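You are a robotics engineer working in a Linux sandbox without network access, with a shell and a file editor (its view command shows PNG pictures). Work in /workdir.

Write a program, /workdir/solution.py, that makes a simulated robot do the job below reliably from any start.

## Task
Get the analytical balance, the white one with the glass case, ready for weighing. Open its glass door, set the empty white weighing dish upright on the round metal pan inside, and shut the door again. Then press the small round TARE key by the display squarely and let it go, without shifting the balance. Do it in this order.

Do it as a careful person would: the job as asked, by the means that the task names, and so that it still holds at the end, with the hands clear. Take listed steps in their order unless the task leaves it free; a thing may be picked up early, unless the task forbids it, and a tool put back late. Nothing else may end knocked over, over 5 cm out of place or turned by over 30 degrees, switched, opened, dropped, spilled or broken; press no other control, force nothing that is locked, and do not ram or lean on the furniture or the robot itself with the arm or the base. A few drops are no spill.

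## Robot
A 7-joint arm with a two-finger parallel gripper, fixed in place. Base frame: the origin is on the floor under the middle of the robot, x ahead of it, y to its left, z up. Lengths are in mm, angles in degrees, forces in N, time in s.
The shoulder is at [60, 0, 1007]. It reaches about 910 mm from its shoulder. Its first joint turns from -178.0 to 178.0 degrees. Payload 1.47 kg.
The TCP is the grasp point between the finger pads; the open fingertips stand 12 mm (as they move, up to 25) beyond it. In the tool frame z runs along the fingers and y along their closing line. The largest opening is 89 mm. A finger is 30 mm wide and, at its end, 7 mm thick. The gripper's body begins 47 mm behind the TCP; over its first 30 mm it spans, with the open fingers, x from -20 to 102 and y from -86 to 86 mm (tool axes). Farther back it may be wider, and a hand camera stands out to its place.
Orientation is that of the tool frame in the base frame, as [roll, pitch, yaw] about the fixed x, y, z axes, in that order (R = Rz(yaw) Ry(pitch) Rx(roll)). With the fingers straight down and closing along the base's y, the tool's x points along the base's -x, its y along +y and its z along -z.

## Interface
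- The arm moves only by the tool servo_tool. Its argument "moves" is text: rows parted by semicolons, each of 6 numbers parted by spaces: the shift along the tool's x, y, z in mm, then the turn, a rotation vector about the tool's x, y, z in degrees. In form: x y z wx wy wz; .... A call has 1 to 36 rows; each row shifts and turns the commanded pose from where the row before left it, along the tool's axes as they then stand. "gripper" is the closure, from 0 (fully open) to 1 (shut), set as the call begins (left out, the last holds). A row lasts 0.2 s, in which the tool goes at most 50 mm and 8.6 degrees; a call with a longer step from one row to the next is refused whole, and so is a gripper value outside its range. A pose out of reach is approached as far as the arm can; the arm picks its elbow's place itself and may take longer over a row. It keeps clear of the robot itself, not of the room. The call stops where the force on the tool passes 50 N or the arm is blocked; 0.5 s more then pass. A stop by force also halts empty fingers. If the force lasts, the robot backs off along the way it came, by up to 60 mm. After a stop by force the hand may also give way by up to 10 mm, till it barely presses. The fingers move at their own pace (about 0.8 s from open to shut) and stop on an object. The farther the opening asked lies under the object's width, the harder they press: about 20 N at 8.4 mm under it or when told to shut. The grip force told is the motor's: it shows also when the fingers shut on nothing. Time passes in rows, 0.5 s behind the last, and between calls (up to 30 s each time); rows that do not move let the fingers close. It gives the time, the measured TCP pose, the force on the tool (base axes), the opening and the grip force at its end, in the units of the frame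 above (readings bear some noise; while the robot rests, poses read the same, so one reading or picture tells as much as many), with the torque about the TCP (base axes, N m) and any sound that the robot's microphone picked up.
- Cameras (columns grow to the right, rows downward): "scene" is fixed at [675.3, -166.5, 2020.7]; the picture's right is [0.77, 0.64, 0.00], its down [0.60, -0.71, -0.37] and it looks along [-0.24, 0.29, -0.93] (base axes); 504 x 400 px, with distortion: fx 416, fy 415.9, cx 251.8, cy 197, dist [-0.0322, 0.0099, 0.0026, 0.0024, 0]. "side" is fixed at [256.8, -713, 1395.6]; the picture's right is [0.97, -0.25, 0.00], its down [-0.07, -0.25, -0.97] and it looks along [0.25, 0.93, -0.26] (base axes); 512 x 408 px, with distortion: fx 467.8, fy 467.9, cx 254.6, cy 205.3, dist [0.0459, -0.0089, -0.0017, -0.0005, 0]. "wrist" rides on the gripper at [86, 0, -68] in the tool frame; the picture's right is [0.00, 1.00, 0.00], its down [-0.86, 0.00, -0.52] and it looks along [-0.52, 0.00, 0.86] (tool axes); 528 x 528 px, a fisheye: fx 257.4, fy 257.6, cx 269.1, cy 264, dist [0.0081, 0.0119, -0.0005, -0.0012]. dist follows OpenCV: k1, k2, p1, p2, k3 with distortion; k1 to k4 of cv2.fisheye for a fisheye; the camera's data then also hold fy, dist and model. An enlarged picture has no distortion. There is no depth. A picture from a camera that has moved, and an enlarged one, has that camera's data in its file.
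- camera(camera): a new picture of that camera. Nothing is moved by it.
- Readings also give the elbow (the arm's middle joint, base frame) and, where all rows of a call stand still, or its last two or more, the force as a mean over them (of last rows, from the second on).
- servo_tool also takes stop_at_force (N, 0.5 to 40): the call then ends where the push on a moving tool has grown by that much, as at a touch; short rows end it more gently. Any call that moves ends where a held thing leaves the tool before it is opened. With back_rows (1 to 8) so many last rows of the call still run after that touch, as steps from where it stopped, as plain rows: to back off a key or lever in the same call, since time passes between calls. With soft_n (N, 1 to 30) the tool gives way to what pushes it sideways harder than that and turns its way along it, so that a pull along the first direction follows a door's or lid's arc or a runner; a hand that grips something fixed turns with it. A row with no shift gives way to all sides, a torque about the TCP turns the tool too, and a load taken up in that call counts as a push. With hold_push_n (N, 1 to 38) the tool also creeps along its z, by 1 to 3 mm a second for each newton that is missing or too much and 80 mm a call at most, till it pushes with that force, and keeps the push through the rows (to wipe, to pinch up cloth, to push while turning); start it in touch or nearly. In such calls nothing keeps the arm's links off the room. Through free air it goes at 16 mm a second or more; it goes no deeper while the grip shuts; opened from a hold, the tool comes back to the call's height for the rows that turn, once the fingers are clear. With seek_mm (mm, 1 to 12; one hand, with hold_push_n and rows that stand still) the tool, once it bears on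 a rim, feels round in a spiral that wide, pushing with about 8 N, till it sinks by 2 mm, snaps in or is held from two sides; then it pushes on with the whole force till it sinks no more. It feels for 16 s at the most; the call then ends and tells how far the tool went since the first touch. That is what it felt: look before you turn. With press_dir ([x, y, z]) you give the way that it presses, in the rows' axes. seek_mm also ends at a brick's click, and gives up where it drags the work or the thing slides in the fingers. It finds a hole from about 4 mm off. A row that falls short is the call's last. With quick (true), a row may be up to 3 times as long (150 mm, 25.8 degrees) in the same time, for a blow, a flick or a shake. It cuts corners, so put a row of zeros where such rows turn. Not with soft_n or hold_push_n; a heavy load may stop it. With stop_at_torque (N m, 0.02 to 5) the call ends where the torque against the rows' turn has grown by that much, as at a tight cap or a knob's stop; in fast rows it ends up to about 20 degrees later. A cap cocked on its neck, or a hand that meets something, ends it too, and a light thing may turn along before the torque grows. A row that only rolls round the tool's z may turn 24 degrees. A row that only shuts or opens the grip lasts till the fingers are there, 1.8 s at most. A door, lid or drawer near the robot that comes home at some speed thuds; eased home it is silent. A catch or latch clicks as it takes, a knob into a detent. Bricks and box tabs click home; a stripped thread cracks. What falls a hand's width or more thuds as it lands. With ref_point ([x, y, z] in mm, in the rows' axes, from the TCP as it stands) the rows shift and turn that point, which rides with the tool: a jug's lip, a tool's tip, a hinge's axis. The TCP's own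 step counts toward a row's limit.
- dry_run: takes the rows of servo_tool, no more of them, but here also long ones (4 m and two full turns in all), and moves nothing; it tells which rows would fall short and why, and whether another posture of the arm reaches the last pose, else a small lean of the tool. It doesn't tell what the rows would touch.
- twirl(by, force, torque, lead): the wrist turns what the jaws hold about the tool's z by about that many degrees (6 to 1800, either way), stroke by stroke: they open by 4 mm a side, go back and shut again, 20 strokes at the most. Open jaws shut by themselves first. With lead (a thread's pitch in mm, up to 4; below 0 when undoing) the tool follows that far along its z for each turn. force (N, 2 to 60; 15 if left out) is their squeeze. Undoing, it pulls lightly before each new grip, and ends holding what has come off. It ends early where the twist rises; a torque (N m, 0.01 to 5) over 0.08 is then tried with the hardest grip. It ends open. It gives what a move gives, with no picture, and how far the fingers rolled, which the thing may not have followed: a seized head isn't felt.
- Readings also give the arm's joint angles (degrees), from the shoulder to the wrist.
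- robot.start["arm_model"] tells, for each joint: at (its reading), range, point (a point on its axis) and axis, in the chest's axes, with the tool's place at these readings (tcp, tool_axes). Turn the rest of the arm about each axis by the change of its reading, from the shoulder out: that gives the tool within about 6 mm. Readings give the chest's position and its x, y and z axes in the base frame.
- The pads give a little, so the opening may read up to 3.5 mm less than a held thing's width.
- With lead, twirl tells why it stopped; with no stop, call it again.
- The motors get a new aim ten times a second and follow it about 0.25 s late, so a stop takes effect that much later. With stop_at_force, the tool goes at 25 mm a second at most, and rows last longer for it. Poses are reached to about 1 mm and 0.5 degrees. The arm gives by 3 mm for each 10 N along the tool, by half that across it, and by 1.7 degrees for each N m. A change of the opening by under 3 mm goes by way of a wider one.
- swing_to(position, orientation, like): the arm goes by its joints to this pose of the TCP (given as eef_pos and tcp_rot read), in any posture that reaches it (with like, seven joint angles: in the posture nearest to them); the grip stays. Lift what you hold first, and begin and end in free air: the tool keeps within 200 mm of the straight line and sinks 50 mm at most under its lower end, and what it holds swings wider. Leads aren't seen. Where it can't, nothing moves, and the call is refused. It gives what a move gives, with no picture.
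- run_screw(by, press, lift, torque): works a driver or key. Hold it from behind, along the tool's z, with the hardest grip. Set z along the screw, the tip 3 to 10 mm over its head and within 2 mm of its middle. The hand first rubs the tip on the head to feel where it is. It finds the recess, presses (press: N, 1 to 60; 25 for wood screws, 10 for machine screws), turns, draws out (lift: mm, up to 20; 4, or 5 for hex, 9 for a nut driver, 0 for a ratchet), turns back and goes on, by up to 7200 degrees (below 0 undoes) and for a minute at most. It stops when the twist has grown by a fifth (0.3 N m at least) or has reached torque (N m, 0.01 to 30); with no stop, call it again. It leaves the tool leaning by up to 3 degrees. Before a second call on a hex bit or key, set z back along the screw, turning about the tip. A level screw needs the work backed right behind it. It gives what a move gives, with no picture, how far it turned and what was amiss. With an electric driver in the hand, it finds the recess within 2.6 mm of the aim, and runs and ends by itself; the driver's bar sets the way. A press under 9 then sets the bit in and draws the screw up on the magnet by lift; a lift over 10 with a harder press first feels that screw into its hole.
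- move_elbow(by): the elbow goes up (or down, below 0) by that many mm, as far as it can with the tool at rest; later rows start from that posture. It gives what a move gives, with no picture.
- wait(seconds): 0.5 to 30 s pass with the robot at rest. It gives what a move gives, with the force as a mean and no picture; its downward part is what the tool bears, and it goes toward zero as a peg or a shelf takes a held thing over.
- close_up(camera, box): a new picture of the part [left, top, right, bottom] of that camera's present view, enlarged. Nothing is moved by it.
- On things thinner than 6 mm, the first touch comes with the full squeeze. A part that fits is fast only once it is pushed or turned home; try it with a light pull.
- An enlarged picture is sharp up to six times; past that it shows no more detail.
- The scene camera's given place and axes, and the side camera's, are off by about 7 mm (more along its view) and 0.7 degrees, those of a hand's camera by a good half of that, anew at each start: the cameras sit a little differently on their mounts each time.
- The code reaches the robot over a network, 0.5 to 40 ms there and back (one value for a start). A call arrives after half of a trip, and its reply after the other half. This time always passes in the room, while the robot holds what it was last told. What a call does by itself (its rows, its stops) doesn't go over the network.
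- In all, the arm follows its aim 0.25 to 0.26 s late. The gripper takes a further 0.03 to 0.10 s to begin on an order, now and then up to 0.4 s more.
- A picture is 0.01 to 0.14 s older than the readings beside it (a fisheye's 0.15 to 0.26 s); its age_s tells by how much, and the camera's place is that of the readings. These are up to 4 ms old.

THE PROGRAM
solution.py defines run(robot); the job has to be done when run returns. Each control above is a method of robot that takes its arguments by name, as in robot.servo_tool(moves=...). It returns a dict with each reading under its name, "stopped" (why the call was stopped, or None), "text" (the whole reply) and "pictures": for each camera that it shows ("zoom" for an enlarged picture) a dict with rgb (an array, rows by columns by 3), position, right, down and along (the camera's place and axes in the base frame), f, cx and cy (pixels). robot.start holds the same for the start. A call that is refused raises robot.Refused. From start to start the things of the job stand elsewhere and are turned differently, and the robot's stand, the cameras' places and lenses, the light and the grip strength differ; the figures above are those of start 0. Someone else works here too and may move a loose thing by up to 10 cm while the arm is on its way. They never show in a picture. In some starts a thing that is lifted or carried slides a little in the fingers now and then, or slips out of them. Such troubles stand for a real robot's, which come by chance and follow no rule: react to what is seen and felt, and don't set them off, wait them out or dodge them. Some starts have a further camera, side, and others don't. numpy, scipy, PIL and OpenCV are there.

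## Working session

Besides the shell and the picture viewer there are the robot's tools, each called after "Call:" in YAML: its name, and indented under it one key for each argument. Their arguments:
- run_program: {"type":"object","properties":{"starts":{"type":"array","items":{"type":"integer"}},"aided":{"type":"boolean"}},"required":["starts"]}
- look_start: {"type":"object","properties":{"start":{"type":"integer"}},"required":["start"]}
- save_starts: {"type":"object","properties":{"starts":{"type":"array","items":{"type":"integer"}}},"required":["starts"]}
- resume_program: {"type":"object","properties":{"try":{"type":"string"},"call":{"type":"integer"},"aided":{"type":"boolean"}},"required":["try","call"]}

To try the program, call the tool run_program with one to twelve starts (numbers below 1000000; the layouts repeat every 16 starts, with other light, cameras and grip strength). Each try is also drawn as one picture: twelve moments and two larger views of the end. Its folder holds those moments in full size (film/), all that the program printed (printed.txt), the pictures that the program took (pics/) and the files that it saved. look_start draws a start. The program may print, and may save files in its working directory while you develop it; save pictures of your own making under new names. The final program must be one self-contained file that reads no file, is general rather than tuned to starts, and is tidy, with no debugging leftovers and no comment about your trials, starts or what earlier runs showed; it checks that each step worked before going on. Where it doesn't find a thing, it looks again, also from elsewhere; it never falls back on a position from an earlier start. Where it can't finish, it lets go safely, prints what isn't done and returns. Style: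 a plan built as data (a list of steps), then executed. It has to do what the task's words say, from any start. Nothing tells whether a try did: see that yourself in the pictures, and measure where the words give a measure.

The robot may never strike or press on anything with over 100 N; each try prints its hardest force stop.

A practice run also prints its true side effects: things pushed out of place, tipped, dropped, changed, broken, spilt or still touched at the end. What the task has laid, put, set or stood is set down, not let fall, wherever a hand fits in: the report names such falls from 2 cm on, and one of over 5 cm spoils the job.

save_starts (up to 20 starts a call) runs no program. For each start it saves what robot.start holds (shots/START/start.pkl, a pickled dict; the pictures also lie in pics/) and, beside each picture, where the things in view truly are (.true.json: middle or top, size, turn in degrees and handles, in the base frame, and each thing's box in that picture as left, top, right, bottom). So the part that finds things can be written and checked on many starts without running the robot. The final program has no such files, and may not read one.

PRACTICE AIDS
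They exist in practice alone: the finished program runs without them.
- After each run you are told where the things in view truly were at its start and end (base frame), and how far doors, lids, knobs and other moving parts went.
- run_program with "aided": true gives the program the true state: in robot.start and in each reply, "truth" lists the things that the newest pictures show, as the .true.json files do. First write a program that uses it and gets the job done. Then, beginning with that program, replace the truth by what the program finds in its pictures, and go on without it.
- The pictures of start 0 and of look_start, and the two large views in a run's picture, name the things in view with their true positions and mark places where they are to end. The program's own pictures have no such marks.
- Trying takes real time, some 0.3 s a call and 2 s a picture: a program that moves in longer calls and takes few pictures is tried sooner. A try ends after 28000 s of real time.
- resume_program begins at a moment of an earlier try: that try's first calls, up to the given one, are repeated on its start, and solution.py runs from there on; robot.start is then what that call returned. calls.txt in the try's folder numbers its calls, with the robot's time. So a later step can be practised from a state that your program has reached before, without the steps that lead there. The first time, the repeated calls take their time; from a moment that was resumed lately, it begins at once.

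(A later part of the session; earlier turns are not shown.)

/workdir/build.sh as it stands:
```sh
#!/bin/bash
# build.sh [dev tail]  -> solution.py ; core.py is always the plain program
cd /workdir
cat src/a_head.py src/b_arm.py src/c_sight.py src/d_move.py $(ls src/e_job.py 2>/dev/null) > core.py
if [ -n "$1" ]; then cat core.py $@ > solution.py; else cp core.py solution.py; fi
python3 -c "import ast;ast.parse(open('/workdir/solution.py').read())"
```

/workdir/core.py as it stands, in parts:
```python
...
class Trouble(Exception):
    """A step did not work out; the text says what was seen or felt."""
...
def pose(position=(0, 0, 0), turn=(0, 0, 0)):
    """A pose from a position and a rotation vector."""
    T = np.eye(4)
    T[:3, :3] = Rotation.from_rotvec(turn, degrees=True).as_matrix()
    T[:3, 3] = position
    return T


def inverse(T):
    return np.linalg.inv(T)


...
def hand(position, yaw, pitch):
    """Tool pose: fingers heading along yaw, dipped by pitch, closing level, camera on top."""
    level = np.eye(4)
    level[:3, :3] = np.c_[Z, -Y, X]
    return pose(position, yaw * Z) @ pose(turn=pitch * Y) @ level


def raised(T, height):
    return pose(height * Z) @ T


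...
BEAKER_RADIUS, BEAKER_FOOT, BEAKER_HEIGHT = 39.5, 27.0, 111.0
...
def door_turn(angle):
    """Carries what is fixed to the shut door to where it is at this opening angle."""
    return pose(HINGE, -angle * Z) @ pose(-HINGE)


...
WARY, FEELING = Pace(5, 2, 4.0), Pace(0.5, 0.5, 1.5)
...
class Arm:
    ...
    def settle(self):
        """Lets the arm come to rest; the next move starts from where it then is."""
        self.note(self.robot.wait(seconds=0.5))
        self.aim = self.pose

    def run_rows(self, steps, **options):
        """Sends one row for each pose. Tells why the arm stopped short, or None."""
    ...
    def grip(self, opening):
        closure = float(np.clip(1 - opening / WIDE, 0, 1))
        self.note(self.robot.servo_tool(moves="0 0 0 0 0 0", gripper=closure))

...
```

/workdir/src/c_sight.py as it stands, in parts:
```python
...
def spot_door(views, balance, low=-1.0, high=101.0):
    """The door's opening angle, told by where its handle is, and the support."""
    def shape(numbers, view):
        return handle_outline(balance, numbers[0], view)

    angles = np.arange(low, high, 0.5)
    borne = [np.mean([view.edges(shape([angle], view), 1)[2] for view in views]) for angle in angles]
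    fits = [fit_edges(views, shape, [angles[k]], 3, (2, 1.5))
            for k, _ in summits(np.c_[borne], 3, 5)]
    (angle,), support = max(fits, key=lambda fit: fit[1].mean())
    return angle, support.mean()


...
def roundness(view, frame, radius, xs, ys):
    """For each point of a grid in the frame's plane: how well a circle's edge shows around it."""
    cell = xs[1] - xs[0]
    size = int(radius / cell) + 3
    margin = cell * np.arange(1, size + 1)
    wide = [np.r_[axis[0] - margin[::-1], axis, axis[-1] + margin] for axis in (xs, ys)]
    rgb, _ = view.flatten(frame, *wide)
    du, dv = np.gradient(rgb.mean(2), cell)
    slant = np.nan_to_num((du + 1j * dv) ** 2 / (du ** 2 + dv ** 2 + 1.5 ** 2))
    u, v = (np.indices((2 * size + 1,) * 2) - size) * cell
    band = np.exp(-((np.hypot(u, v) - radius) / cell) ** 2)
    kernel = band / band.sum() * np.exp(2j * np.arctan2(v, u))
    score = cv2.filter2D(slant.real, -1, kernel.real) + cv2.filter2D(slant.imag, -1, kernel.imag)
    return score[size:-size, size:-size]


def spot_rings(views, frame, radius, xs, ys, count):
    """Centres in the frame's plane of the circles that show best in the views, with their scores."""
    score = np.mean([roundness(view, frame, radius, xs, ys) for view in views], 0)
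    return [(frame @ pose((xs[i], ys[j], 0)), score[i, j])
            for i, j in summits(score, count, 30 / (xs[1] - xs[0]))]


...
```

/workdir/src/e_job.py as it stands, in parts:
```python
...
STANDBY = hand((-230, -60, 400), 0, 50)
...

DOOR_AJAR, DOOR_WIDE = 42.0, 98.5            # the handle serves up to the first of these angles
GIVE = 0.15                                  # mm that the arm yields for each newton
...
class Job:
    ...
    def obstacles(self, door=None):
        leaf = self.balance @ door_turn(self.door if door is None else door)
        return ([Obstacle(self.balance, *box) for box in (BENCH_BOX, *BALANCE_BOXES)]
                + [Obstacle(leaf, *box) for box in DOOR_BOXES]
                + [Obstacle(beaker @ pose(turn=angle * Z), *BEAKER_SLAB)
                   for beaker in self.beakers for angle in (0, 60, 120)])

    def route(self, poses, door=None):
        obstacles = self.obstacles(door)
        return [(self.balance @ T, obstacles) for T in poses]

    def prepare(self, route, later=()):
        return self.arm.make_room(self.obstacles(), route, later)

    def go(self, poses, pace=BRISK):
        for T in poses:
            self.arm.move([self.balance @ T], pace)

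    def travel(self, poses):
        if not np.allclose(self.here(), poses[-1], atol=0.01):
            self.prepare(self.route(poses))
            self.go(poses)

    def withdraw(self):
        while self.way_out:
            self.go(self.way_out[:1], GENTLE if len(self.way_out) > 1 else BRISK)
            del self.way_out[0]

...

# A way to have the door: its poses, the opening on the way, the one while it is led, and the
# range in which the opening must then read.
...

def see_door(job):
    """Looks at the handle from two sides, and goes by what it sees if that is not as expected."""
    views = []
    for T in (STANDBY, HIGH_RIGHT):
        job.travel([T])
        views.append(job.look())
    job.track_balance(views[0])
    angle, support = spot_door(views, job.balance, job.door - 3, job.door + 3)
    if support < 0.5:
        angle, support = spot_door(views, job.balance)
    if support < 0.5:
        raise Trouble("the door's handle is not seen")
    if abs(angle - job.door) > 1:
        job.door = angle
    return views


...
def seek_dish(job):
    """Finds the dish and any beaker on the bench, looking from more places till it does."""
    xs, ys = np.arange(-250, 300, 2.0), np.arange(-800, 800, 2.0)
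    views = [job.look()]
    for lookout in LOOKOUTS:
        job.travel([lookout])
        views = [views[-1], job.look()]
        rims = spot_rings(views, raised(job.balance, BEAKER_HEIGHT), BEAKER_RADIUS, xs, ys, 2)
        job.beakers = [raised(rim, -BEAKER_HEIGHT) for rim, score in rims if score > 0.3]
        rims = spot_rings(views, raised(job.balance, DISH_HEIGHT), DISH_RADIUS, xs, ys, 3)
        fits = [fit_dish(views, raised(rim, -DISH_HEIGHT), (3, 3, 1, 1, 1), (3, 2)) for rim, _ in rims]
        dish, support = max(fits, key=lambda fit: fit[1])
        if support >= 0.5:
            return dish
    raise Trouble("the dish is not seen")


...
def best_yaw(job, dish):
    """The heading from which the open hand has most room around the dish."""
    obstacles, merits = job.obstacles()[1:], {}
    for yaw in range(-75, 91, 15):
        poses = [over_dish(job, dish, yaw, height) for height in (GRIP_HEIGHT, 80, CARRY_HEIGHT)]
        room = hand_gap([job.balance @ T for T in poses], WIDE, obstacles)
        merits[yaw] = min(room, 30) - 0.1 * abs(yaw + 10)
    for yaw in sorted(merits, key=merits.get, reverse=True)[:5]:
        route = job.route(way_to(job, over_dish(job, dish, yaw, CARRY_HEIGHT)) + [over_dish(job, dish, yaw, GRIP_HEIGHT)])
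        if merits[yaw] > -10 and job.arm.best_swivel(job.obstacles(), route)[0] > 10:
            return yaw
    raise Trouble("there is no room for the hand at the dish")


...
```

View /workdir/my/m.png

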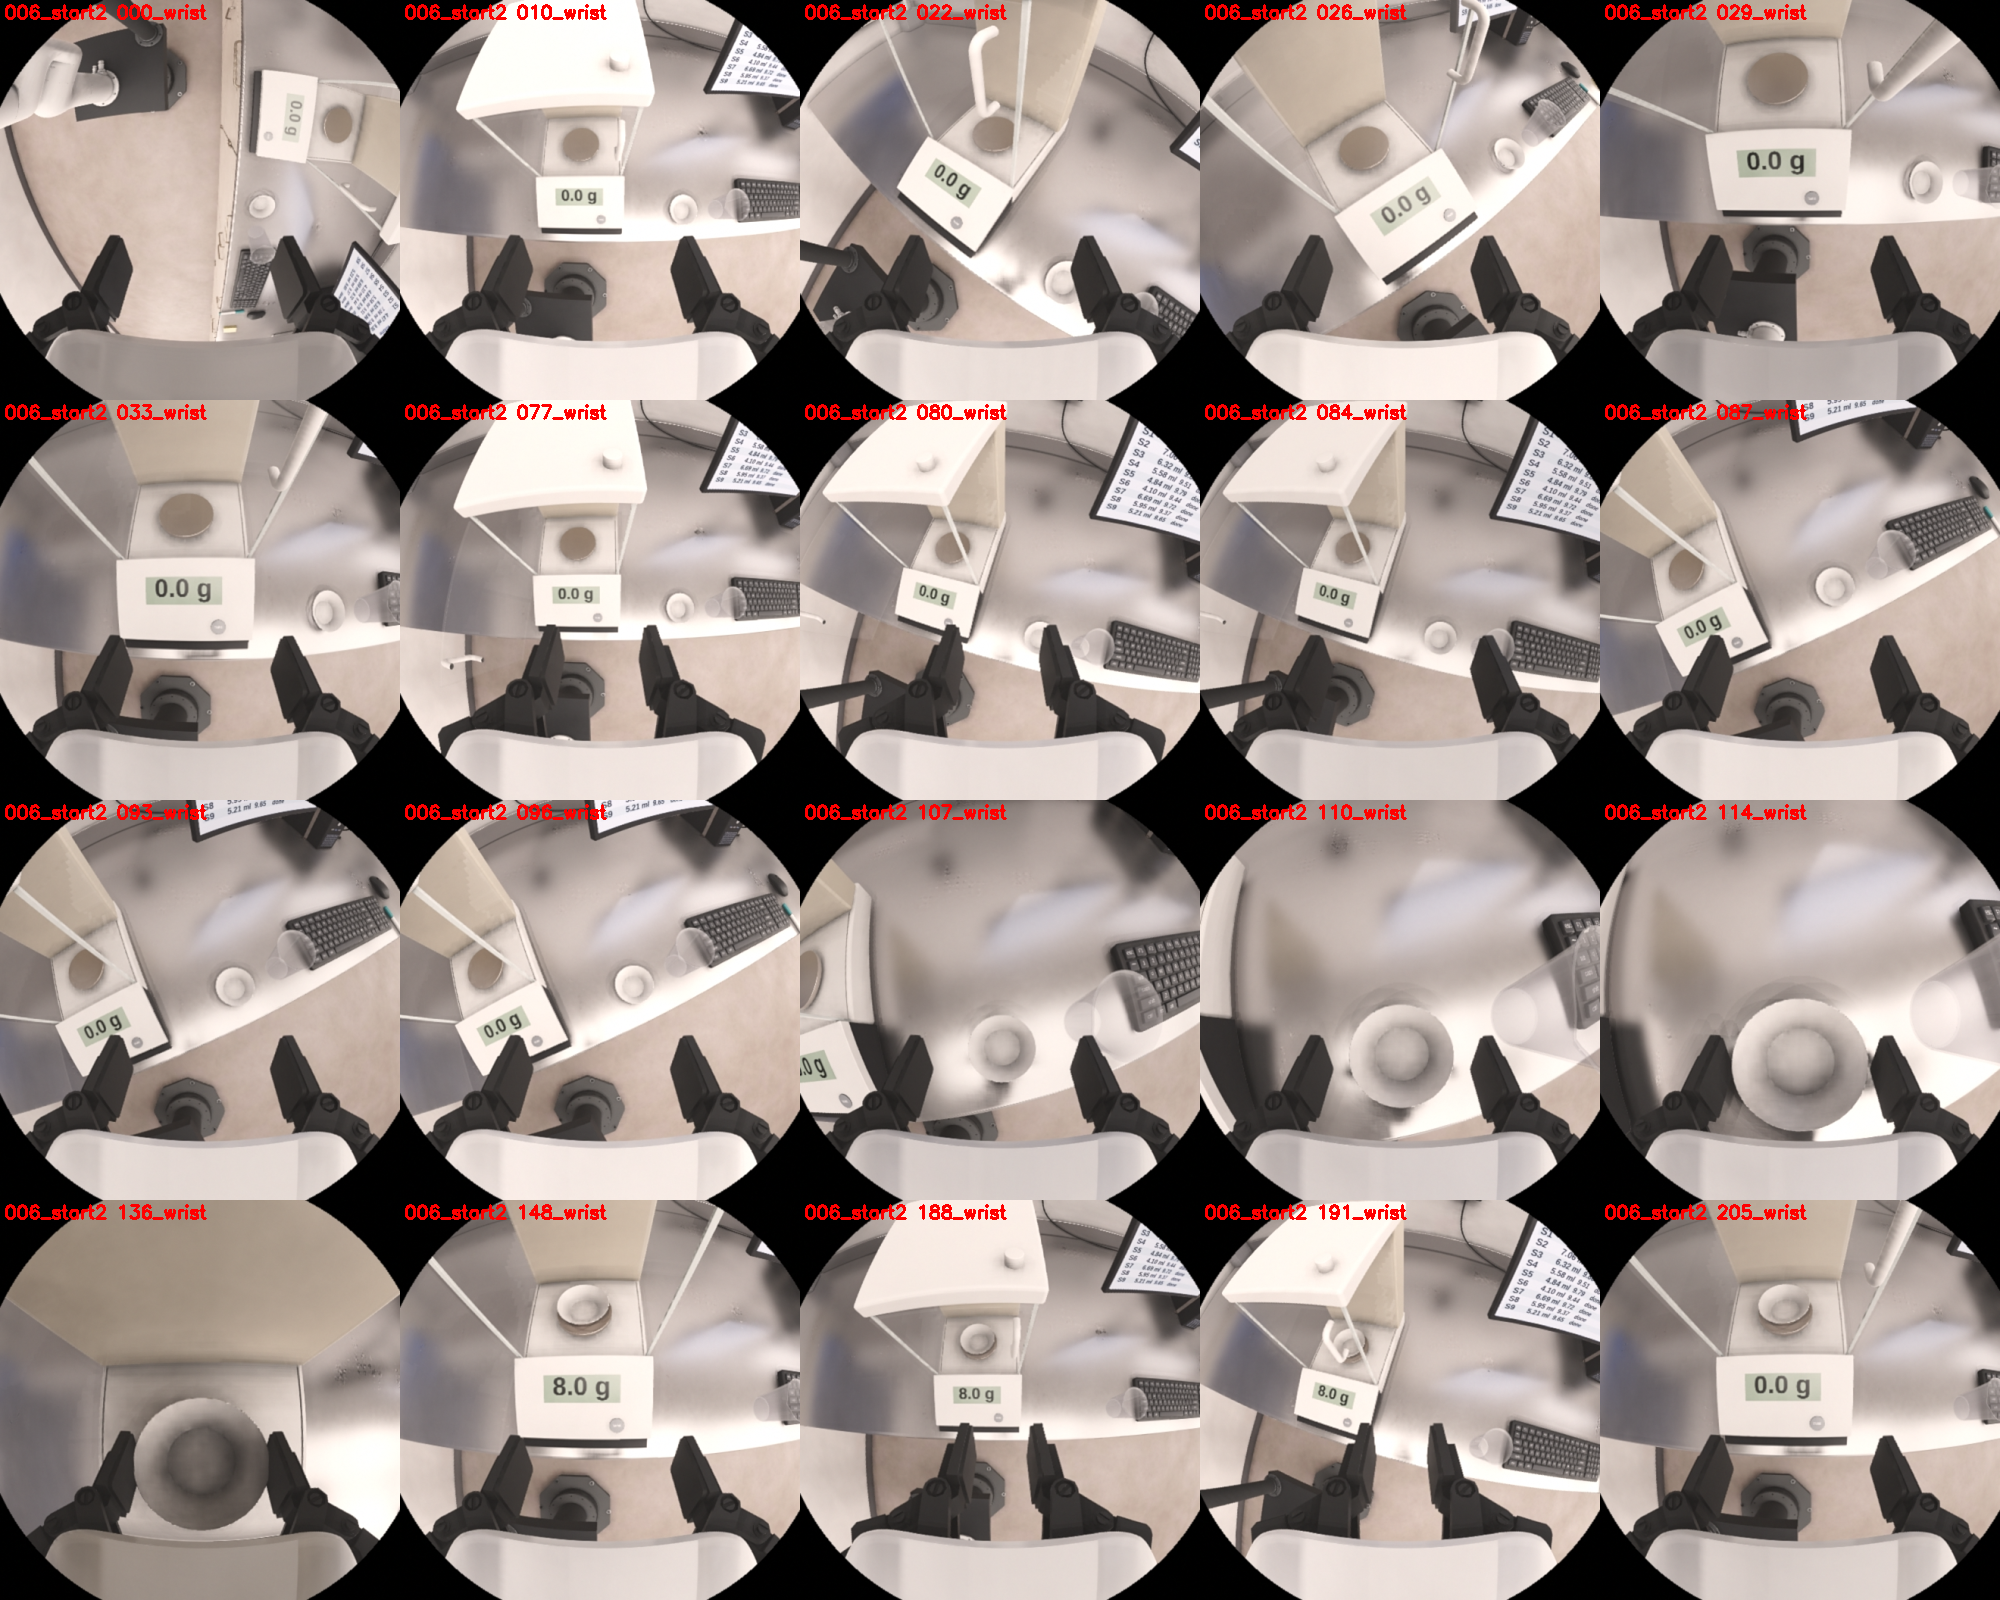

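```bash
cd /workdir; python3 - <<'EOF'
s=open('src/c_sight.py').read()
s=s.replace('''    du, dv = np.gradient(rgb.mean(2), cell)
    slant = np.nan_to_num((du + 1j * dv) ** 2 / (du ** 2 + dv ** 2 + 1.5 ** 2))
''','''    du, dv = np.nan_to_num(np.gradient(rgb.mean(2), cell))
    slant = (du + 1j * dv) ** 2 / (du ** 2 + dv ** 2 + 1.5 ** 2)
''').replace('''    (angle,), support = max(fits, key=lambda fit: fit[1].mean())
    return angle, support.mean()''','''    (angle,), support = max(fits, key=lambda fit: fit[1].mean())
    return angle, support.max()''')
open('src/c_sight.py','w').write(s)
s=open('src/e_job.py').read()
a=s.index('# A way to have the door'); b=s.index('def see_door')
s=s[:a]+'''# A way to have the door: its poses, the opening on the way, the one while it is led, the range in
# which the opening must then read, and the angle by which the door trails the hand.
Hold = namedtuple("Hold", "poses loose tight reads play")
HANDLE_HOLD, EDGE_HOLD = Hold(to_handle, 34, 0, (4, 14), 0.0), Hold(to_edge, 50, 23, (19, 28), 1.2)


def lead_door(job, hold, goal):
    """Takes the door, leads it round its hinge to the goal angle and lets it go.

    Between stretches the hand gives way to what the hinge does not take; the last stretch is slow
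    and ends at a touch.
    """
    arm, start, relief = job.arm, job.door, np.zeros(3)
    sense = np.sign(goal - start)
    end = goal + sense * hold.play
    near_end = end - sense * min(4.5, abs(end - start) / 2)
    stops = [*np.linspace(start, near_end, int(abs(near_end - start) / 12) + 2), end]

    def having(angle):
        return job.balance @ pose(door_turn(angle)[:3, :3] @ relief) @ hold.poses(angle)[-1]

    def way_out(angle):
        return [*hold.poses(angle)[-2::-1], STANDBY]

    *way_in, grasp = hold.poses(start)
    job.travel([STANDBY])
    job.prepare(job.route(way_in) + [(having(angle), job.obstacles(angle)) for angle in stops]
                + job.route(way_out(end), goal))
    arm.grip(hold.loose)
    job.go(way_in)
    job.way_out, job.free_opening = way_out(start), hold.loose
    arm.settle()
    job.go([grasp], WARY)
    arm.settle()
    unloaded = arm.force
    arm.grip(hold.tight)
    for here, there in zip(stops, stops[1:]):
        if not hold.reads[0] < arm.opening < hold.reads[1]:
            raise Trouble(f"the fingers are {arm.opening:.0f} mm apart, so they do not have the door")
        load = (job.balance @ door_turn(here))[:3, :3].T @ (arm.force - unloaded)
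        if np.linalg.norm(load) > 15:
            raise Trouble(f"the door resists with {np.linalg.norm(load):.0f} N")
        relief += GIVE * load * (0, 1, 1) * (abs(load) > 2)
        angles = np.linspace(here, there, 28 if there == end else 8)
        guard = {"stop_at_force": 3.5} if there == end else {}
        why = arm.run_rows([having(angle) for angle in angles[1:]], **guard)
        reached = min(angles, key=lambda angle: np.linalg.norm(having(angle) - arm.aim))
        job.door, job.way_out = max(0.0, reached - sense * hold.play), way_out(reached)
        if why and not guard:
            raise Trouble(f"the door's swing was cut short: {why}")
    arm.grip(hold.loose)
    job.withdraw()


def open_door(job):
    if job.door < DOOR_AJAR - 5:
        lead_door(job, HANDLE_HOLD, DOOR_AJAR)
    lead_door(job, EDGE_HOLD, DOOR_WIDE)


def shut_door(job):
    if job.door > DOOR_AJAR + 5:
        lead_door(job, EDGE_HOLD, DOOR_AJAR)
    lead_door(job, HANDLE_HOLD, DOOR_HOME)


'''+s[b:]
s=s.replace("DOOR_AJAR, DOOR_WIDE = 42.0, 98.5            # the handle serves up to the first of these angles","DOOR_HOME, DOOR_AJAR, DOOR_WIDE = -1.5, 42.0, 98.0      # the handle serves between the first two")
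s=s.replace('''        rims = spot_rings(views, raised(job.balance, BEAKER_HEIGHT), BEAKER_RADIUS, xs, ys, 2)
        job.beakers = [raised(rim, -BEAKER_HEIGHT) for rim, score in rims if score > 0.3]
''','').replace('''        if support >= 0.5:
            return dish
''','''        if support >= 0.6:
            rims = spot_rings(views, raised(job.balance, BEAKER_HEIGHT), BEAKER_RADIUS, xs, ys, 5)
            job.beakers = [raised(rim, -BEAKER_HEIGHT) for rim, score in rims if score > 0.25
                           and np.linalg.norm(rim[:2, 3] - dish[:2, 3]) > 75 and abs((inverse(job.balance) @ rim)[1, 3]) > 140]
            return dish
''').replace("reverse=True)[:5]:","reverse=True):")
open('src/e_job.py','w').write(s)
EOF
./build.sh dev_log.py; python3 fake.py 5 6
```

```text
 5 (0, 0) survey 52/29 open 49/11 copen 79/116 pick 60/108 place 28/6 shut 79/8 cshut 100/112 press_tare 79/10 stand_back 100/83 calls 145 swings 24 13s
```

Call:
run_program:
  starts: [0,1,3,4,6,7,8,9,11,12,13,14]
  aided: true

```text
start 0: the program ran to its end; ended at 332 s after 218 calls; force stops 0; side effects: none; picture: runs/007_start0/film.png
truly, at the start (base frame, mm): analytical balance door middle [449.0, 375.0, 1118.0], turned to 0.0 degrees (shut 0.0, open 100.0); weighing dish middle [702.0, -38.0, 912.0], turned -33.0 degrees; analytical balance pan top [509.0, 438.0, 974.0], turned 45.0 degrees; analytical balance tare key middle [417.0, 276.0, 956.0], slid to -0.0 (shut 0.0, open 2.0); analytical balance middle [486.0, 415.0, 1092.0], turned 45.0 degrees
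truly, at the end (base frame, mm): analytical balance door middle [449.0, 375.0, 1118.0], turned to 0.0 degrees (shut 0.0, open 100.0); weighing dish middle [509.0, 439.0, 986.0], turned -23.0 degrees; analytical balance pan top [509.0, 438.0, 974.0], turned 45.0 degrees; analytical balance tare key middle [417.0, 276.0, 956.0], slid to -0.0 (shut 0.0, open 2.0); analytical balance middle [486.0, 415.0, 1092.0], turned 45.0 degrees; analytical balance weighing pan middle [509.0, 438.0, 970.0], slid to 0.0 (shut 0.0, open 1.0)
truly, parts that move: analytical balance door turns from 0 (shut) to 100 (open) degrees: 0 at the start, 0 to 98.6 on the way, 0 at the end; analytical balance tare key slides from 0 (shut) to 2 (open) mm: -0 at the start, -0 to -0 on the way, -0 at the end; analytical balance weighing pan slides from 0 (shut) to 1 (open) mm: -0 at the start, -0 to 0.1 on the way, 0 at the end; archive drawer slides from 0 (shut) to 380 (open) mm: 0 at the start, 0 to 0 on the way, 0 at the end; storage drawer slides from 0 (shut) to 380 (open) mm: 0 at the start, 0 to 0 on the way, 0 at the end
.7 [([-202.0, -473.0], 0.59), ([-192.0, -407.0], 0.35)] 
   #119 dish [-200.8 -472.7    1.5] tilt 2 support 0.90 err [1.  1.3 1.8] 0
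   #119 dish [-192.5 -405.9    2. ] tilt 2 support 0.40 err [ 9.2 68.1  2.3] 0
   #122 rings 39.7 [([-201.0, -473.0], 0.43), ([-75.0, -537.0], 0.27)] 
   #122 dish [-200.7 -472.5    0.7] tilt 2 support 0.95 err [1.  1.4 1. ] 0
   #122 dish [ -72.6 -536.2    4.8] tilt 1 support 0.23 err [129.1 -62.2   5.1] 0
   #125 rings 39.7 [([-91.0, -533.0], 0.37), ([-201.0, -473.0], 0.3)] 
   #125 dish [ -92.  -532.9    3.9] tilt 2 support 0.21 err [109.8 -58.9   4.2] 0
   #125 dish [-200.9 -473.2    0.5] tilt 2 support 1.00 err [0.8 0.7 0.8] 0
   #130 ease 34 after 0 swings [ 44. -25.  -0. 146.   2.  19.  -3.]
   #134 dish [-1.9  0.2 98.7] tilt 1 support 0.71 err [0.4 0.8 1. ] 1
   #144 rings 39.7 [([0.0, 0.0], 0.78)] 
   #144 dish [-0.1  0.5 74.3] tilt 1 support 0.94 err [0.6 0.9 0.6] 0
Done: set the dish on the pan.
   #161 ease 52 after 1 swings [ 53. -36. -12. 110.  -4.  65.  -5.]
   #173 servo_tool t269 at [-125.3  -75.1  291.5] F [-0.2  3.5  1.8] open 8.1 stopped in row 12: the force on the tool changed by as much as was asked; the commanded pose now lies on the row's line, as far along as the tool got ["stopped in row 12: the force on the tool changed by as much as was asked; the commanded pose now lies on the row's line, as far along as the tool got"]
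   #174 wait t270 at [-125.8  -75.   291.5] F [1.5 3.5 1.3] open 8.1  []
   #175 servo_tool t272 at [-125.8  -75.   291.4] F [-0.2  0.4  0.1] open 33.8  ['heard: click']
   #183 balance err [1.8 1.6 0.3] 0.09 [0.81] 
   #183 door 0.3 support 1.00 true 0.0
Could not shut the glass door: the door is still open by 1 degrees.
   #194 servo_tool t296 at [-124.7  -76.   293.5] F [-11.4   0.2   1.8] open 8.0  []
   #195 servo_tool t298 at [-124.7  -76.2  293.4] F [ 0.4 -1.3  2. ] open 8.0 stopped in row 10: the force on the tool changed by as much as was asked; the commanded pose now lies on the row's line, as far along as the tool got ["stopped in row 10: the force on the tool changed by as much as was asked; the commanded pose now lies on the row's line, as far along as the tool got"]
   #205 balance err [1.4 1.  0.4] -0.06 [0.83] 
   #205 door 0.2 support 1.00 true 0.0
Done: shut the glass door.
   #212 servo_tool t325 at [-192.6  -49.5   93.9] F [0.4 0.4 0.3] open 0.0  ['a touch in row 25; it went on from row 32', 'heard: click']
Done: press TARE.
Done: take the hand clear.
real 523 s

start 1: the program ran to its end; ended at 246 s after 144 calls; force stops 0; side effects: none; picture: runs/007_start1/film.png
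truly, at the start (base frame, mm): analytical balance door middle [520.0, 304.0, 1118.0], turned to 0.0 degrees (shut 0.0, open 100.0); weighing dish middle [735.0, 37.0, 912.0], turned -90.0 degrees; analytical balance pan top [580.0, 368.0, 974.0], turned 45.0 degrees; analytical balance tare key middle [488.0, 205.0, 956.0], slid to -0.0 (shut 0.0, open 2.0)
truly, at the end (base frame, mm): analytical balance door middle [520.0, 304.0, 1118.0], turned to 0.0 degrees (shut 0.0, open 100.0); weighing dish middle [579.0, 369.0, 986.0], turned -70.0 degrees; analytical balance pan top [580.0, 368.0, 974.0], turned 45.0 degrees; analytical balance tare key middle [488.0, 205.0, 956.0], slid to -0.0 (shut 0.0, open 2.0); analytical balance middle [557.0, 345.0, 1092.0], turned 45.0 degrees; analytical balance weighing pan middle [580.0, 368.0, 970.0], slid to 0.0 (shut 0.0, open 1.0)
truly, parts that move: analytical balance door turns from 0 (shut) to 100 (open) degrees: 0 at the start, 0 to 97.9 on the way, 0 at the end; analytical balance tare key slides from 0 (shut) to 2 (open) mm: -0 at the start, -0 to -0 on the way, -0 at the end; analytical balance weighing pan slides from 0 (shut) to 1 (open) mm: -0 at the start, -0 to 0.1 on the way, 0 at the end; archive drawer slides from 0 (shut) to 380 (open) mm: 0 at the start, 0 to 0 on the way, 0 at the end; storage drawer slides from 0 (shut) to 380 (open) mm: 0 at the start, 0 to 0 on the way, 0 at the end
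 366.5   0.6] 0
   #64 dish [-103.    -0.1    0.5] tilt 1 support 0.33 err [ 21.8 344.5   0.9] 0
   #64 rings 39.5 [([-22.0, -18.0], 0.55), ([-140.0, -308.0], 0.51), ([-82.0, -472.0], 0.41), ([0.0, -80.0], 0.35), ([-132.0, -74.0], 0.31)] [array([ -81.6, -471.8])]
   yaw -15
   #68 rings 39.7 [([-125.0, -344.0], 0.68), ([-151.0, -286.0], 0.27)] 
   #68 dish [-125.5 -344.2    0.3] tilt 1 support 0.88 err [-0.7  0.4  0.7] 0
   #68 dish [-151.7 -286.    -0.8] tilt 1 support 0.46 err [-26.9  58.5  -0.3] 0
   #71 rings 39.7 [([-126.0, -344.0], 0.52), ([-60.0, -230.0], 0.27)] 
   #71 dish [-125.7 -344.2   -0. ] tilt 1 support 0.93 err [-0.9  0.3  0.4] 0
   #71 dish [ -61.1 -230.8   -1.1] tilt 1 support 0.19 err [ 63.8 113.8  -0.7] 0
   #74 rings 39.7 [([-126.0, -342.0], 0.32), ([-58.0, -246.0], 0.3)] 
   #74 dish [-125.9 -344.3   -0.2] tilt 1 support 1.00 err [-1.1  0.2  0.2] 0
   #74 dish [ -61.9 -245.3   -1. ] tilt 1 support 0.17 err [62.9 99.2 -0.5] 0
   #78 ease 33 after 0 swings [104. -54. -62. 137. -66.  44.  30.]
   #82 dish [ 2.4 -0.2 98.3] tilt 1 support 0.79 err [-0.7  0.2  0.7] 1
   #85 servo_tool t147 at [  1.3  -0.7 100. ] F [-0.4  0.1  0.4] open 78.3 stopped in row 13: the force on the tool changed by as much as was asked; the commanded pose now lies on the row's line, as far along as the tool got ["stopped in row 13: the force on the tool changed by as much as was asked; the commanded pose now lies on the row's line, as far along as the tool got"]
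   #93 rings 39.7 [([-2.0, 2.0], 0.8)] 
   #93 dish [-1.1  1.4 74.3] tilt 1 support 0.92 err [-2.2  1.1  0.7] 0
Done: set the dish on the pan.
   #117 servo_tool t199 at [-207.7  -31.3  291.3] F [ 1.   1.7 -3.4] open 7.7  []
   #121 servo_tool t210 at [-121.2  -75.9  291.3] F [1.  2.1 0.1] open 7.7 stopped in row 20: the force on the tool changed by as much as was asked; the commanded pose now lies on the row's line, as far along as the tool got ["stopped in row 20: the force on the tool changed by as much as was asked; the commanded pose now lies on the row's line, as far along as the tool got"]
   #123 servo_tool t213 at [-121.6  -77.2  290.6] F [ 0.2  0.2 -0.5] open 34.0  ['heard: click']
   #131 balance err [-1.2  1.   0.5] 0.12 [0.8] 
   #131 door 0.4 support 1.00 true 0.0
Done: shut the glass door.
   #138 servo_tool t239 at [-192.2  -50.    93.7] F [-0.4 -0.4  1.1] open 0.0  ['a touch in row 26; it went on from row 32', 'heard: click, click']
Done: press TARE.
Done: take the hand clear.
real 378 s

start 3: the program ran to its end; ended at 251 s after 150 calls; force stops 0; side effects: none; picture: runs/007_start3/film.png
truly, at the start (base frame, mm): analytical balance door middle [532.0, 98.0, 1118.0], turned to 0.0 degrees (shut 0.0, open 100.0); weighing dish middle [605.0, -67.0, 912.0], turned -94.0 degrees; analytical balance pan top [620.0, 100.0, 974.0], turned 0.0 degrees; analytical balance tare key middle [440.0, 50.0, 956.0], slid to -0.0 (shut 0.0, open 2.0); analytical balance middle [588.0, 100.0, 1092.0], turned 0.0 degrees
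truly, at the end (base frame, mm): analytical balance door middle [532.0, 98.0, 1118.0], turned to 0.0 degrees (shut 0.0, open 100.0); weighing dish middle [620.0, 100.0, 986.0], turned -171.0 degrees; analytical balance pan top [620.0, 100.0, 974.0], turned 0.0 degrees; analytical balance tare key middle [440.0, 50.0, 956.0], slid to -0.0 (shut 0.0, open 2.0); analytical balance middle [588.0, 100.0, 1092.0], turned 0.0 degrees; analytical balance weighing pan middle [620.0, 100.0, 970.0], slid to 0.0 (shut 0.0, open 1.0)
truly, parts that move: analytical balance door turns from 0 (shut) to 100 (open) degrees: 0 at the start, 0 to 98.1 on the way, 0 at the end; analytical balance tare key slides from 0 (shut) to 2 (open) mm: -0 at the start, -0 to -0 on the way, -0 at the end; analytical balance weighing pan slides from 0 (shut) to 1 (open) mm: -0 at the start, -0 to -0 on the way, 0 at the end; archive drawer slides from 0 (shut) to 380 (open) mm: 0 at the start, 0 to 0 on the way, 0 at the end
-167.2    0.3] tilt 1 support 1.00 err [-0.7  0.6  0.8] 0
   #64 dish [ -49.7 -479.4   -0.8] tilt 3 support 0.47 err [ -34.4 -312.1   -0.3] 0
   #64 dish [ 8.4 19.8  0.6] tilt 1 support 0.29 err [ 23.5 187.5   1.1] 0
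   #64 rings 39.5 [([-22.0, -18.0], 0.57), ([-22.0, -380.0], 0.53), ([-56.0, -176.0], 0.48), ([-132.0, -74.0], 0.32), ([0.0, -84.0], 0.3)] [array([ -22.1, -380.9])]
   yaw 75
   #69 ease 37 after 5 swings [  5. -54.  -3. 136. -22.  63.  32.]
   #73 rings 39.7 [([-16.0, -167.0], 0.8), ([-52.0, -53.0], 0.31)] 
   #73 dish [ -14.6 -167.6    0.6] tilt 1 support 1.00 err [0.2 0.3 1.1] 0
   #73 dish [-51.8 -52.1   0.4] tilt 1 support 0.27 err [-37.  115.7   0.9] 0
   #76 rings 39.7 [([-15.0, -168.0], 0.6), ([-99.0, -150.0], 0.35)] 
   #76 dish [ -14.8 -167.3    0.2] tilt 1 support 0.95 err [-0.   0.6  0.7] 0
   #76 dish [ -98.7 -149.2   -0.7] tilt 1 support 0.34 err [-83.9  18.6  -0.2] 0
   #79 rings 39.7 [([-15.0, -167.0], 0.35), ([61.0, -151.0], 0.25)] 
   #79 dish [ -15.  -167.5    0.2] tilt 1 support 0.96 err [-0.2  0.3  0.7] 0
   #79 dish [  62.1 -150.7    1.6] tilt 1 support 0.10 err [76.8 17.1  2.1] 0
   #83 ease 42 after 2 swings [100. -71. -77.  93. -36.  80. -58.]
   #85 ease 34 after 0 swings [ 44. -40. -24. 150. -50.  37.  52.]
   #89 dish [-0.7 -1.  99.1] tilt 3 support 0.75 err [-1.4  0.5  1.6] 0
   #99 rings 39.7 [([-2.0, -0.0], 0.81)] 
   #99 dish [-1.5 -0.7 74.2] tilt 1 support 0.96 err [-1.8  0.1  0.7] 0
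Done: set the dish on the pan.
   #124 servo_tool t208 at [-183.   -50.4  293.6] F [0.7 0.8 4.5] open 8.0  []
   #125 servo_tool t210 at [-156.9  -64.5  293.5] F [0.6 1.5 4. ] open 8.0  []
   #127 servo_tool t215 at [-125.5  -74.4  293.5] F [1.4 2.5 1.8] open 8.0 stopped in row 12: the force on the tool changed by as much as was asked; the commanded pose now lies on the row's line, as far along as the tool got ["stopped in row 12: the force on the tool changed by as much as was asked; the commanded pose now lies on the row's line, as far along as the tool got"]
   #128 wait t216 at [-126.   -74.3  293.5] F [1.4 3.9 2.1] open 8.0  []
   #129 servo_tool t217 at [-125.8  -74.5  293.4] F [0.2 0.3 0.2] open 33.8  ['heard: click']
   #137 balance err [0.  0.3 0.6] -0.09 [0.78] 
   #137 door -0.1 support 1.00 true 0.0
Done: shut the glass door.
   #144 servo_tool t243 at [-190.9  -49.    92.9] F [-0.3  0.7 -0.4] open 0.2  ['a touch in row 29; it went on from row 34', 'heard: click']
Done: press TARE.
Done: take the hand clear.
real 376 s

start 4: the program ran to its end; ended at 269 s after 164 calls; force stops 0; side effects: none; picture: runs/007_start4/film.png
truly, at the start (base frame, mm): analytical balance door middle [582.0, -152.0, 1118.0], turned to 0.0 degrees (shut 0.0, open 100.0); weighing dish middle [581.0, -397.0, 912.0], turned -37.0 degrees; analytical balance pan top [670.0, -150.0, 974.0], turned 0.0 degrees; analytical balance tare key middle [490.0, -200.0, 956.0], slid to -0.0 (shut 0.0, open 2.0)
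truly, at the end (base frame, mm): analytical balance door middle [582.0, -152.0, 1118.0], turned to 0.0 degrees (shut 0.0, open 100.0); weighing dish middle [671.0, -150.0, 986.0], turned -22.0 degrees; analytical balance pan top [670.0, -150.0, 974.0], turned 0.0 degrees; analytical balance tare key middle [490.0, -200.0, 956.0], slid to -0.0 (shut 0.0, open 2.0); analytical balance middle [637.0, -150.0, 1092.0], turned 0.0 degrees; analytical balance weighing pan middle [670.0, -150.0, 970.0], slid to 0.0 (shut 0.0, open 1.0)
truly, parts that move: analytical balance door turns from 0 (shut) to 100 (open) degrees: 0 at the start, 0 to 97.4 on the way, 0 at the end; analytical balance tare key slides from 0 (shut) to 2 (open) mm: -0 at the start, -0 to -0 on the way, -0 at the end; analytical balance weighing pan slides from 0 (shut) to 1 (open) mm: -0 at the start, -0 to -0 on the way, 0 at the end; archive drawer slides from 0 (shut) to 380 (open) mm: 0 at the start, 0 to 0 on the way, 0 at the end; storage drawer slides from 0 (shut) to 380 (open) mm: 0 at the start, 0 to 0 on the way, 0 at the end
s on the row's line, as far along as the tool got ["stopped in row 20: the force on the tool changed by as much as was asked; the commanded pose now lies on the row's line, as far along as the tool got"]
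   #46 ease 65 after 2 swings [-118.  -41.   36.   97.   65.  102.  -64.]
   #64 ease 73 after 1 swings [-101.  -33.   32.   98.   54.   92.  -59.]
   #67 balance err [-0.8  0.6  0.1] -0.03 [0.93] 
   #67 door 96.8 support 0.80 true 97.4
Done: open the glass door.
   #73 rings 39.7 [([-90.0, -246.0], 0.89), ([4.0, 26.0], 0.38), ([30.0, 42.0], 0.34)] 
   #73 dish [ -89.7 -246.4    1.7] tilt 1 support 1.00 err [-2.1  0.9  2. ] 0
   #73 dish [ 6.6 27.   0.1] tilt 1 support 0.32 err [ 94.3 274.2   0.4] 0
   #73 dish [23.7 34.4 -0.3] tilt 2 support 0.32 err [111.  281.6  -0.1] 0
   #73 rings 39.5 [([-24.0, -14.0], 0.59), ([-112.0, -228.0], 0.51), ([-80.0, -486.0], 0.44), ([-134.0, -74.0], 0.31), ([12.0, -78.0], 0.29)] [array([ -78.3, -484.3])]
   yaw -15
   #86 ease 94 after 13 swings [ 23. -41. -46. 117. -35.  54.  10.]
   #90 rings 39.7 [([-88.0, -246.0], 0.67), ([-110.0, -186.0], 0.39)] 
   #90 dish [ -88.7 -246.8    1.4] tilt 1 support 0.96 err [-1.1  0.6  1.6] 0
   #90 dish [-109.9 -184.9    1.5] tilt 1 support 0.50 err [-22.3  62.4   1.7] 0
   #93 rings 39.7 [([-89.0, -247.0], 0.55), ([-45.0, -163.0], 0.26)] 
   #93 dish [ -88.6 -246.6    0.6] tilt 1 support 0.95 err [-1.   0.7  0.8] 0
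   #93 dish [ -45.  -160.8    1.8] tilt 1 support 0.22 err [42.6 86.5  2.1] 0
   #96 rings 39.7 [([-103.0, -375.0], 0.36), ([-89.0, -247.0], 0.29)] 
   #96 dish [-103.  -373.7    0.2] tilt 1 support 0.23 err [ -15.4 -126.4    0.5] 0
   #96 dish [ -88.9 -246.8    0.2] tilt 1 support 0.96 err [-1.3  0.5  0.4] 0
   #100 ease 34 after 0 swings [ 37. -39. -56. 140. -38.  28.   6.]
   #104 dish [ 1.7  0.5 98.3] tilt 1 support 0.88 err [-1.2  0.3  0.5] 0
   #114 rings 39.7 [([0.0, 0.0], 0.79)] 
   #114 dish [-0.3 -0.3 74.2] tilt 1 support 0.94 err [-2.3 -0.3  0.5] 0
Done: set the dish on the pan.
   #138 servo_tool t223 at [-207.7  -30.7  291.2] F [ 0.2  2.  -3.8] open 8.0  []
   #142 servo_tool t235 at [-118.4  -75.7  291.2] F [-1.8  3.1  0.4] open 8.0  ['heard: click']
   #151 balance err [-0.2 -0.3  0.2] -0.30 [0.82] 
   #151 door -0.0 support 1.00 true 0.0
Done: shut the glass door.
   #158 servo_tool t261 at [-192.9  -49.8   94.1] F [-0.2  0.1  0.3] open 0.2  ['a touch in row 24; it went on from row 29', 'heard: click']
Done: press TARE.
Done: take the hand clear.
real 390 s

start 6: the program ran to its end; ended at 240 s after 180 calls; force stops 0; side effects: none; picture: runs/007_start6/film.png
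truly, at the start (base frame, mm): analytical balance door middle [449.0, 233.0, 1118.0], turned to 0.0 degrees (shut 0.0, open 100.0); weighing dish middle [618.0, 66.0, 912.0], turned -68.0 degrees; analytical balance pan top [509.0, 297.0, 974.0], turned 45.0 degrees; analytical balance tare key middle [417.0, 134.0, 956.0], slid to -0.0 (shut 0.0, open 2.0); analytical balance middle [486.0, 274.0, 1092.0], turned 45.0 degrees; analytical balance weighing pan middle [509.0, 297.0, 970.0], slid to -0.0 (shut 0.0, open 1.0)
truly, at the end (base frame, mm): analytical balance door middle [301.0, 240.0, 1118.0], turned to 97.3 degrees (shut 0.0, open 100.0); weighing dish middle [618.0, 66.0, 912.0], turned -68.0 degrees; analytical balance pan top [509.0, 297.0, 974.0], turned 45.0 degrees; analytical balance tare key middle [417.0, 134.0, 956.0], slid to -0.0 (shut 0.0, open 2.0); analytical balance middle [486.0, 274.0, 1092.0], turned 45.0 degrees; analytical balance weighing pan middle [509.0, 297.0, 970.0], slid to -0.0 (shut 0.0, open 1.0); plastic beaker middle [807.0, 57.0, 956.0], turned 145.0 degrees
truly, parts that move: analytical balance door turns from 0 (shut) to 100 (open) degrees: 0 at the start, 0 to 97.3 on the way, 97.3 at the end; analytical balance tare key slides from 0 (shut) to 2 (open) mm: -0 at the start, -0 to -0 on the way, -0 at the end; analytical balance weighing pan slides from 0 (shut) to 1 (open) mm: -0 at the start, -0 to -0 on the way, -0 at the end; archive drawer slides from 0 (shut) to 380 (open) mm: 0 at the start, 0 to 0 on the way, 0 at the end; storage drawer slides from 0 (shut) to 380 (open) mm: 0 at the start, 0 to 0 on the way, 0 at the end
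t 0.35 err [127.4 270.    0.2] 0
   #138 rings 39.5 [([-24.0, -16.0], 0.71), ([40.0, -380.0], 0.61), ([-122.0, -226.0], 0.56), ([68.0, -798.0], 0.46), ([-28.0, -414.0], 0.41)] [array([  40.1, -379.9])]
   yaw -15
   #141 ease 88 after 3 swings [ 50. -52. -32. 128. -29.  59.   6.]
   #145 rings 39.7 [([-88.0, -242.0], 0.7), ([-108.0, -186.0], 0.35)] 
   #145 dish [ -87.5 -240.6    1.4] tilt 1 support 1.00 err [-1.1 -1.1  1.3] 0
   #145 dish [-106.8 -186.4    1.4] tilt 1 support 0.46 err [-20.4  53.1   1.3] 0
   #148 rings 39.7 [([-87.0, -241.0], 0.52), ([-17.0, -315.0], 0.26)] 
   #148 dish [ -87.6 -240.8    0.7] tilt 1 support 1.00 err [-1.2 -1.4  0.5] 0
   #148 dish [ -17.2 -314.9    2.7] tilt 1 support 0.17 err [ 69.2 -75.5   2.5] 0
   #151 rings 39.7 [([-96.0, -255.0], 0.32), ([-24.0, -315.0], 0.24)] 
   #151 dish [ -95.5 -255.     0.6] tilt 1 support 0.42 err [ -9.2 -15.6   0.4] 0
   #151 dish [ -23.7 -314.5    1.9] tilt 1 support 0.21 err [ 62.7 -75.1   1.8] 0
Could not set the dish on the pan: the dish is no longer where it was.
   #162 rings 39.7 [([-88.0, -240.0], 0.93), ([26.0, -476.0], 0.5), ([42.0, 34.0], 0.43)] 
   #162 dish [ -87.9 -239.4    1.8] tilt 1 support 1.00 err [-1.5 -0.   1.6] 0
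   #162 dish [  26.3 -480.     1.3] tilt 3 support 0.51 err [ 112.2 -240.7    1.1] 0
   #162 dish [40.  32.5  0.3] tilt 1 support 0.39 err [126.7 271.8   0.1] 0
   #162 rings 39.5 [([-24.0, -16.0], 0.72), ([40.0, -380.0], 0.63), ([-118.0, -218.0], 0.56), ([68.0, -798.0], 0.46), ([-28.0, -414.0], 0.41)] [array([  40.1, -379.9])]
   yaw -15
   #165 ease 87 after 3 swings [ 49. -52. -32. 129. -28.  58.   6.]
   #169 rings 39.7 [([-88.0, -241.0], 0.69), ([-108.0, -187.0], 0.36)] 
   #169 dish [ -87.2 -240.3    1.3] tilt 1 support 0.92 err [-0.9 -0.9  1.2] 0
   #169 dish [-107.9 -187.4    1.4] tilt 1 support 0.49 err [-21.5  52.    1.3] 0
   #172 rings 39.7 [([-87.0, -240.0], 0.53), ([-17.0, -314.0], 0.26)] 
   #172 dish [ -87.4 -240.5    0.7] tilt 1 support 0.91 err [-1.  -1.1  0.5] 0
   #172 dish [ -17.5 -315.     2.5] tilt 1 support 0.21 err [ 68.9 -75.6   2.4] 0
   #175 rings 39.7 [([-95.0, -255.0], 0.3), ([-23.0, -315.0], 0.23)] 
   #175 dish [ -95.4 -254.4    0.5] tilt 1 support 0.33 err [ -9.1 -15.    0.4] 0
   #175 dish [ -23.7 -314.4    1.9] tilt 1 support 0.21 err [ 62.7 -75.1   1.7] 0
Could not set the dish on the pan: the dish is no longer where it was.
Not done: set the dish on the pan; shut the glass door; press TARE; take the hand clear.
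real 382 s

start 7: the program ran to its end; ended at 265 s after 160 calls; force stops 0; side effects: none; picture: runs/007_start7/film.png
truly, at the start (base frame, mm): analytical balance door middle [449.0, 304.0, 1118.0], turned to 0.0 degrees (shut 0.0, open 100.0); weighing dish middle [712.0, 127.0, 912.0], turned -130.0 degrees; analytical balance pan top [509.0, 368.0, 974.0], turned 45.0 degrees; analytical balance tare key middle [417.0, 205.0, 956.0], slid to -0.0 (shut 0.0, open 2.0); analytical balance middle [486.0, 345.0, 1092.0], turned 45.0 degrees
truly, at the end (base frame, mm): analytical balance door middle [449.0, 304.0, 1118.0], turned to 0.0 degrees (shut 0.0, open 100.0); weighing dish middle [510.0, 368.0, 986.0], turned -115.0 degrees; analytical balance pan top [509.0, 368.0, 974.0], turned 45.0 degrees; analytical balance tare key middle [417.0, 205.0, 956.0], slid to -0.0 (shut 0.0, open 2.0); analytical balance middle [486.0, 345.0, 1092.0], turned 45.0 degrees; analytical balance weighing pan middle [509.0, 368.0, 970.0], slid to 0.0 (shut 0.0, open 1.0)
truly, parts that move: analytical balance door turns from 0 (shut) to 100 (open) degrees: 0 at the start, 0 to 96.9 on the way, 0 at the end; analytical balance tare key slides from 0 (shut) to 2 (open) mm: -0 at the start, -0 to -0 on the way, -0 at the end; analytical balance weighing pan slides from 0 (shut) to 1 (open) mm: -0 at the start, -0 to 0.1 on the way, 0 at the end; archive drawer slides from 0 (shut) to 380 (open) mm: 0 at the start, 0 to 0 on the way, 0 at the end; storage drawer slides from 0 (shut) to 380 (open) mm: 0 at the start, 0 to 0 on the way, 0 at the end
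58 err [-22.4  60.4   0.5] 0
   #74 rings 39.7 [([-27.0, -314.0], 0.59), ([27.0, -410.0], 0.23)] 
   #74 dish [ -27.1 -313.3    0.2] tilt 1 support 0.93 err [-1.3 -0.4  0.6] 0
   #74 dish [  27.2 -408.2    1.8] tilt 1 support 0.21 err [ 53.  -95.3   2.2] 0
   #77 rings 39.7 [([-15.0, -305.0], 0.34), ([-43.0, -319.0], 0.29)] 
   #77 dish [ -15.  -306.4    0.7] tilt 1 support 0.59 err [10.8  6.4  1. ] 0
   #77 dish [ -43.7 -319.8   -0. ] tilt 1 support 0.42 err [-17.8  -7.    0.3] 0
   yaw -15
   #81 rings 39.7 [([-27.0, -312.0], 0.67), ([-63.0, -248.0], 0.26)] 
   #81 dish [ -26.7 -312.9    0.2] tilt 1 support 0.98 err [-0.8 -0.1  0.5] 0
   #81 dish [ -61.7 -250.3   -0.2] tilt 1 support 0.48 err [-35.8  62.5   0.2] 0
   yaw -15
   #85 rings 39.7 [([-27.0, -313.0], 0.72), ([-49.0, -251.0], 0.29)] 
   #85 dish [ -26.8 -313.4    0.1] tilt 1 support 0.98 err [-1.  -0.6  0.5] 0
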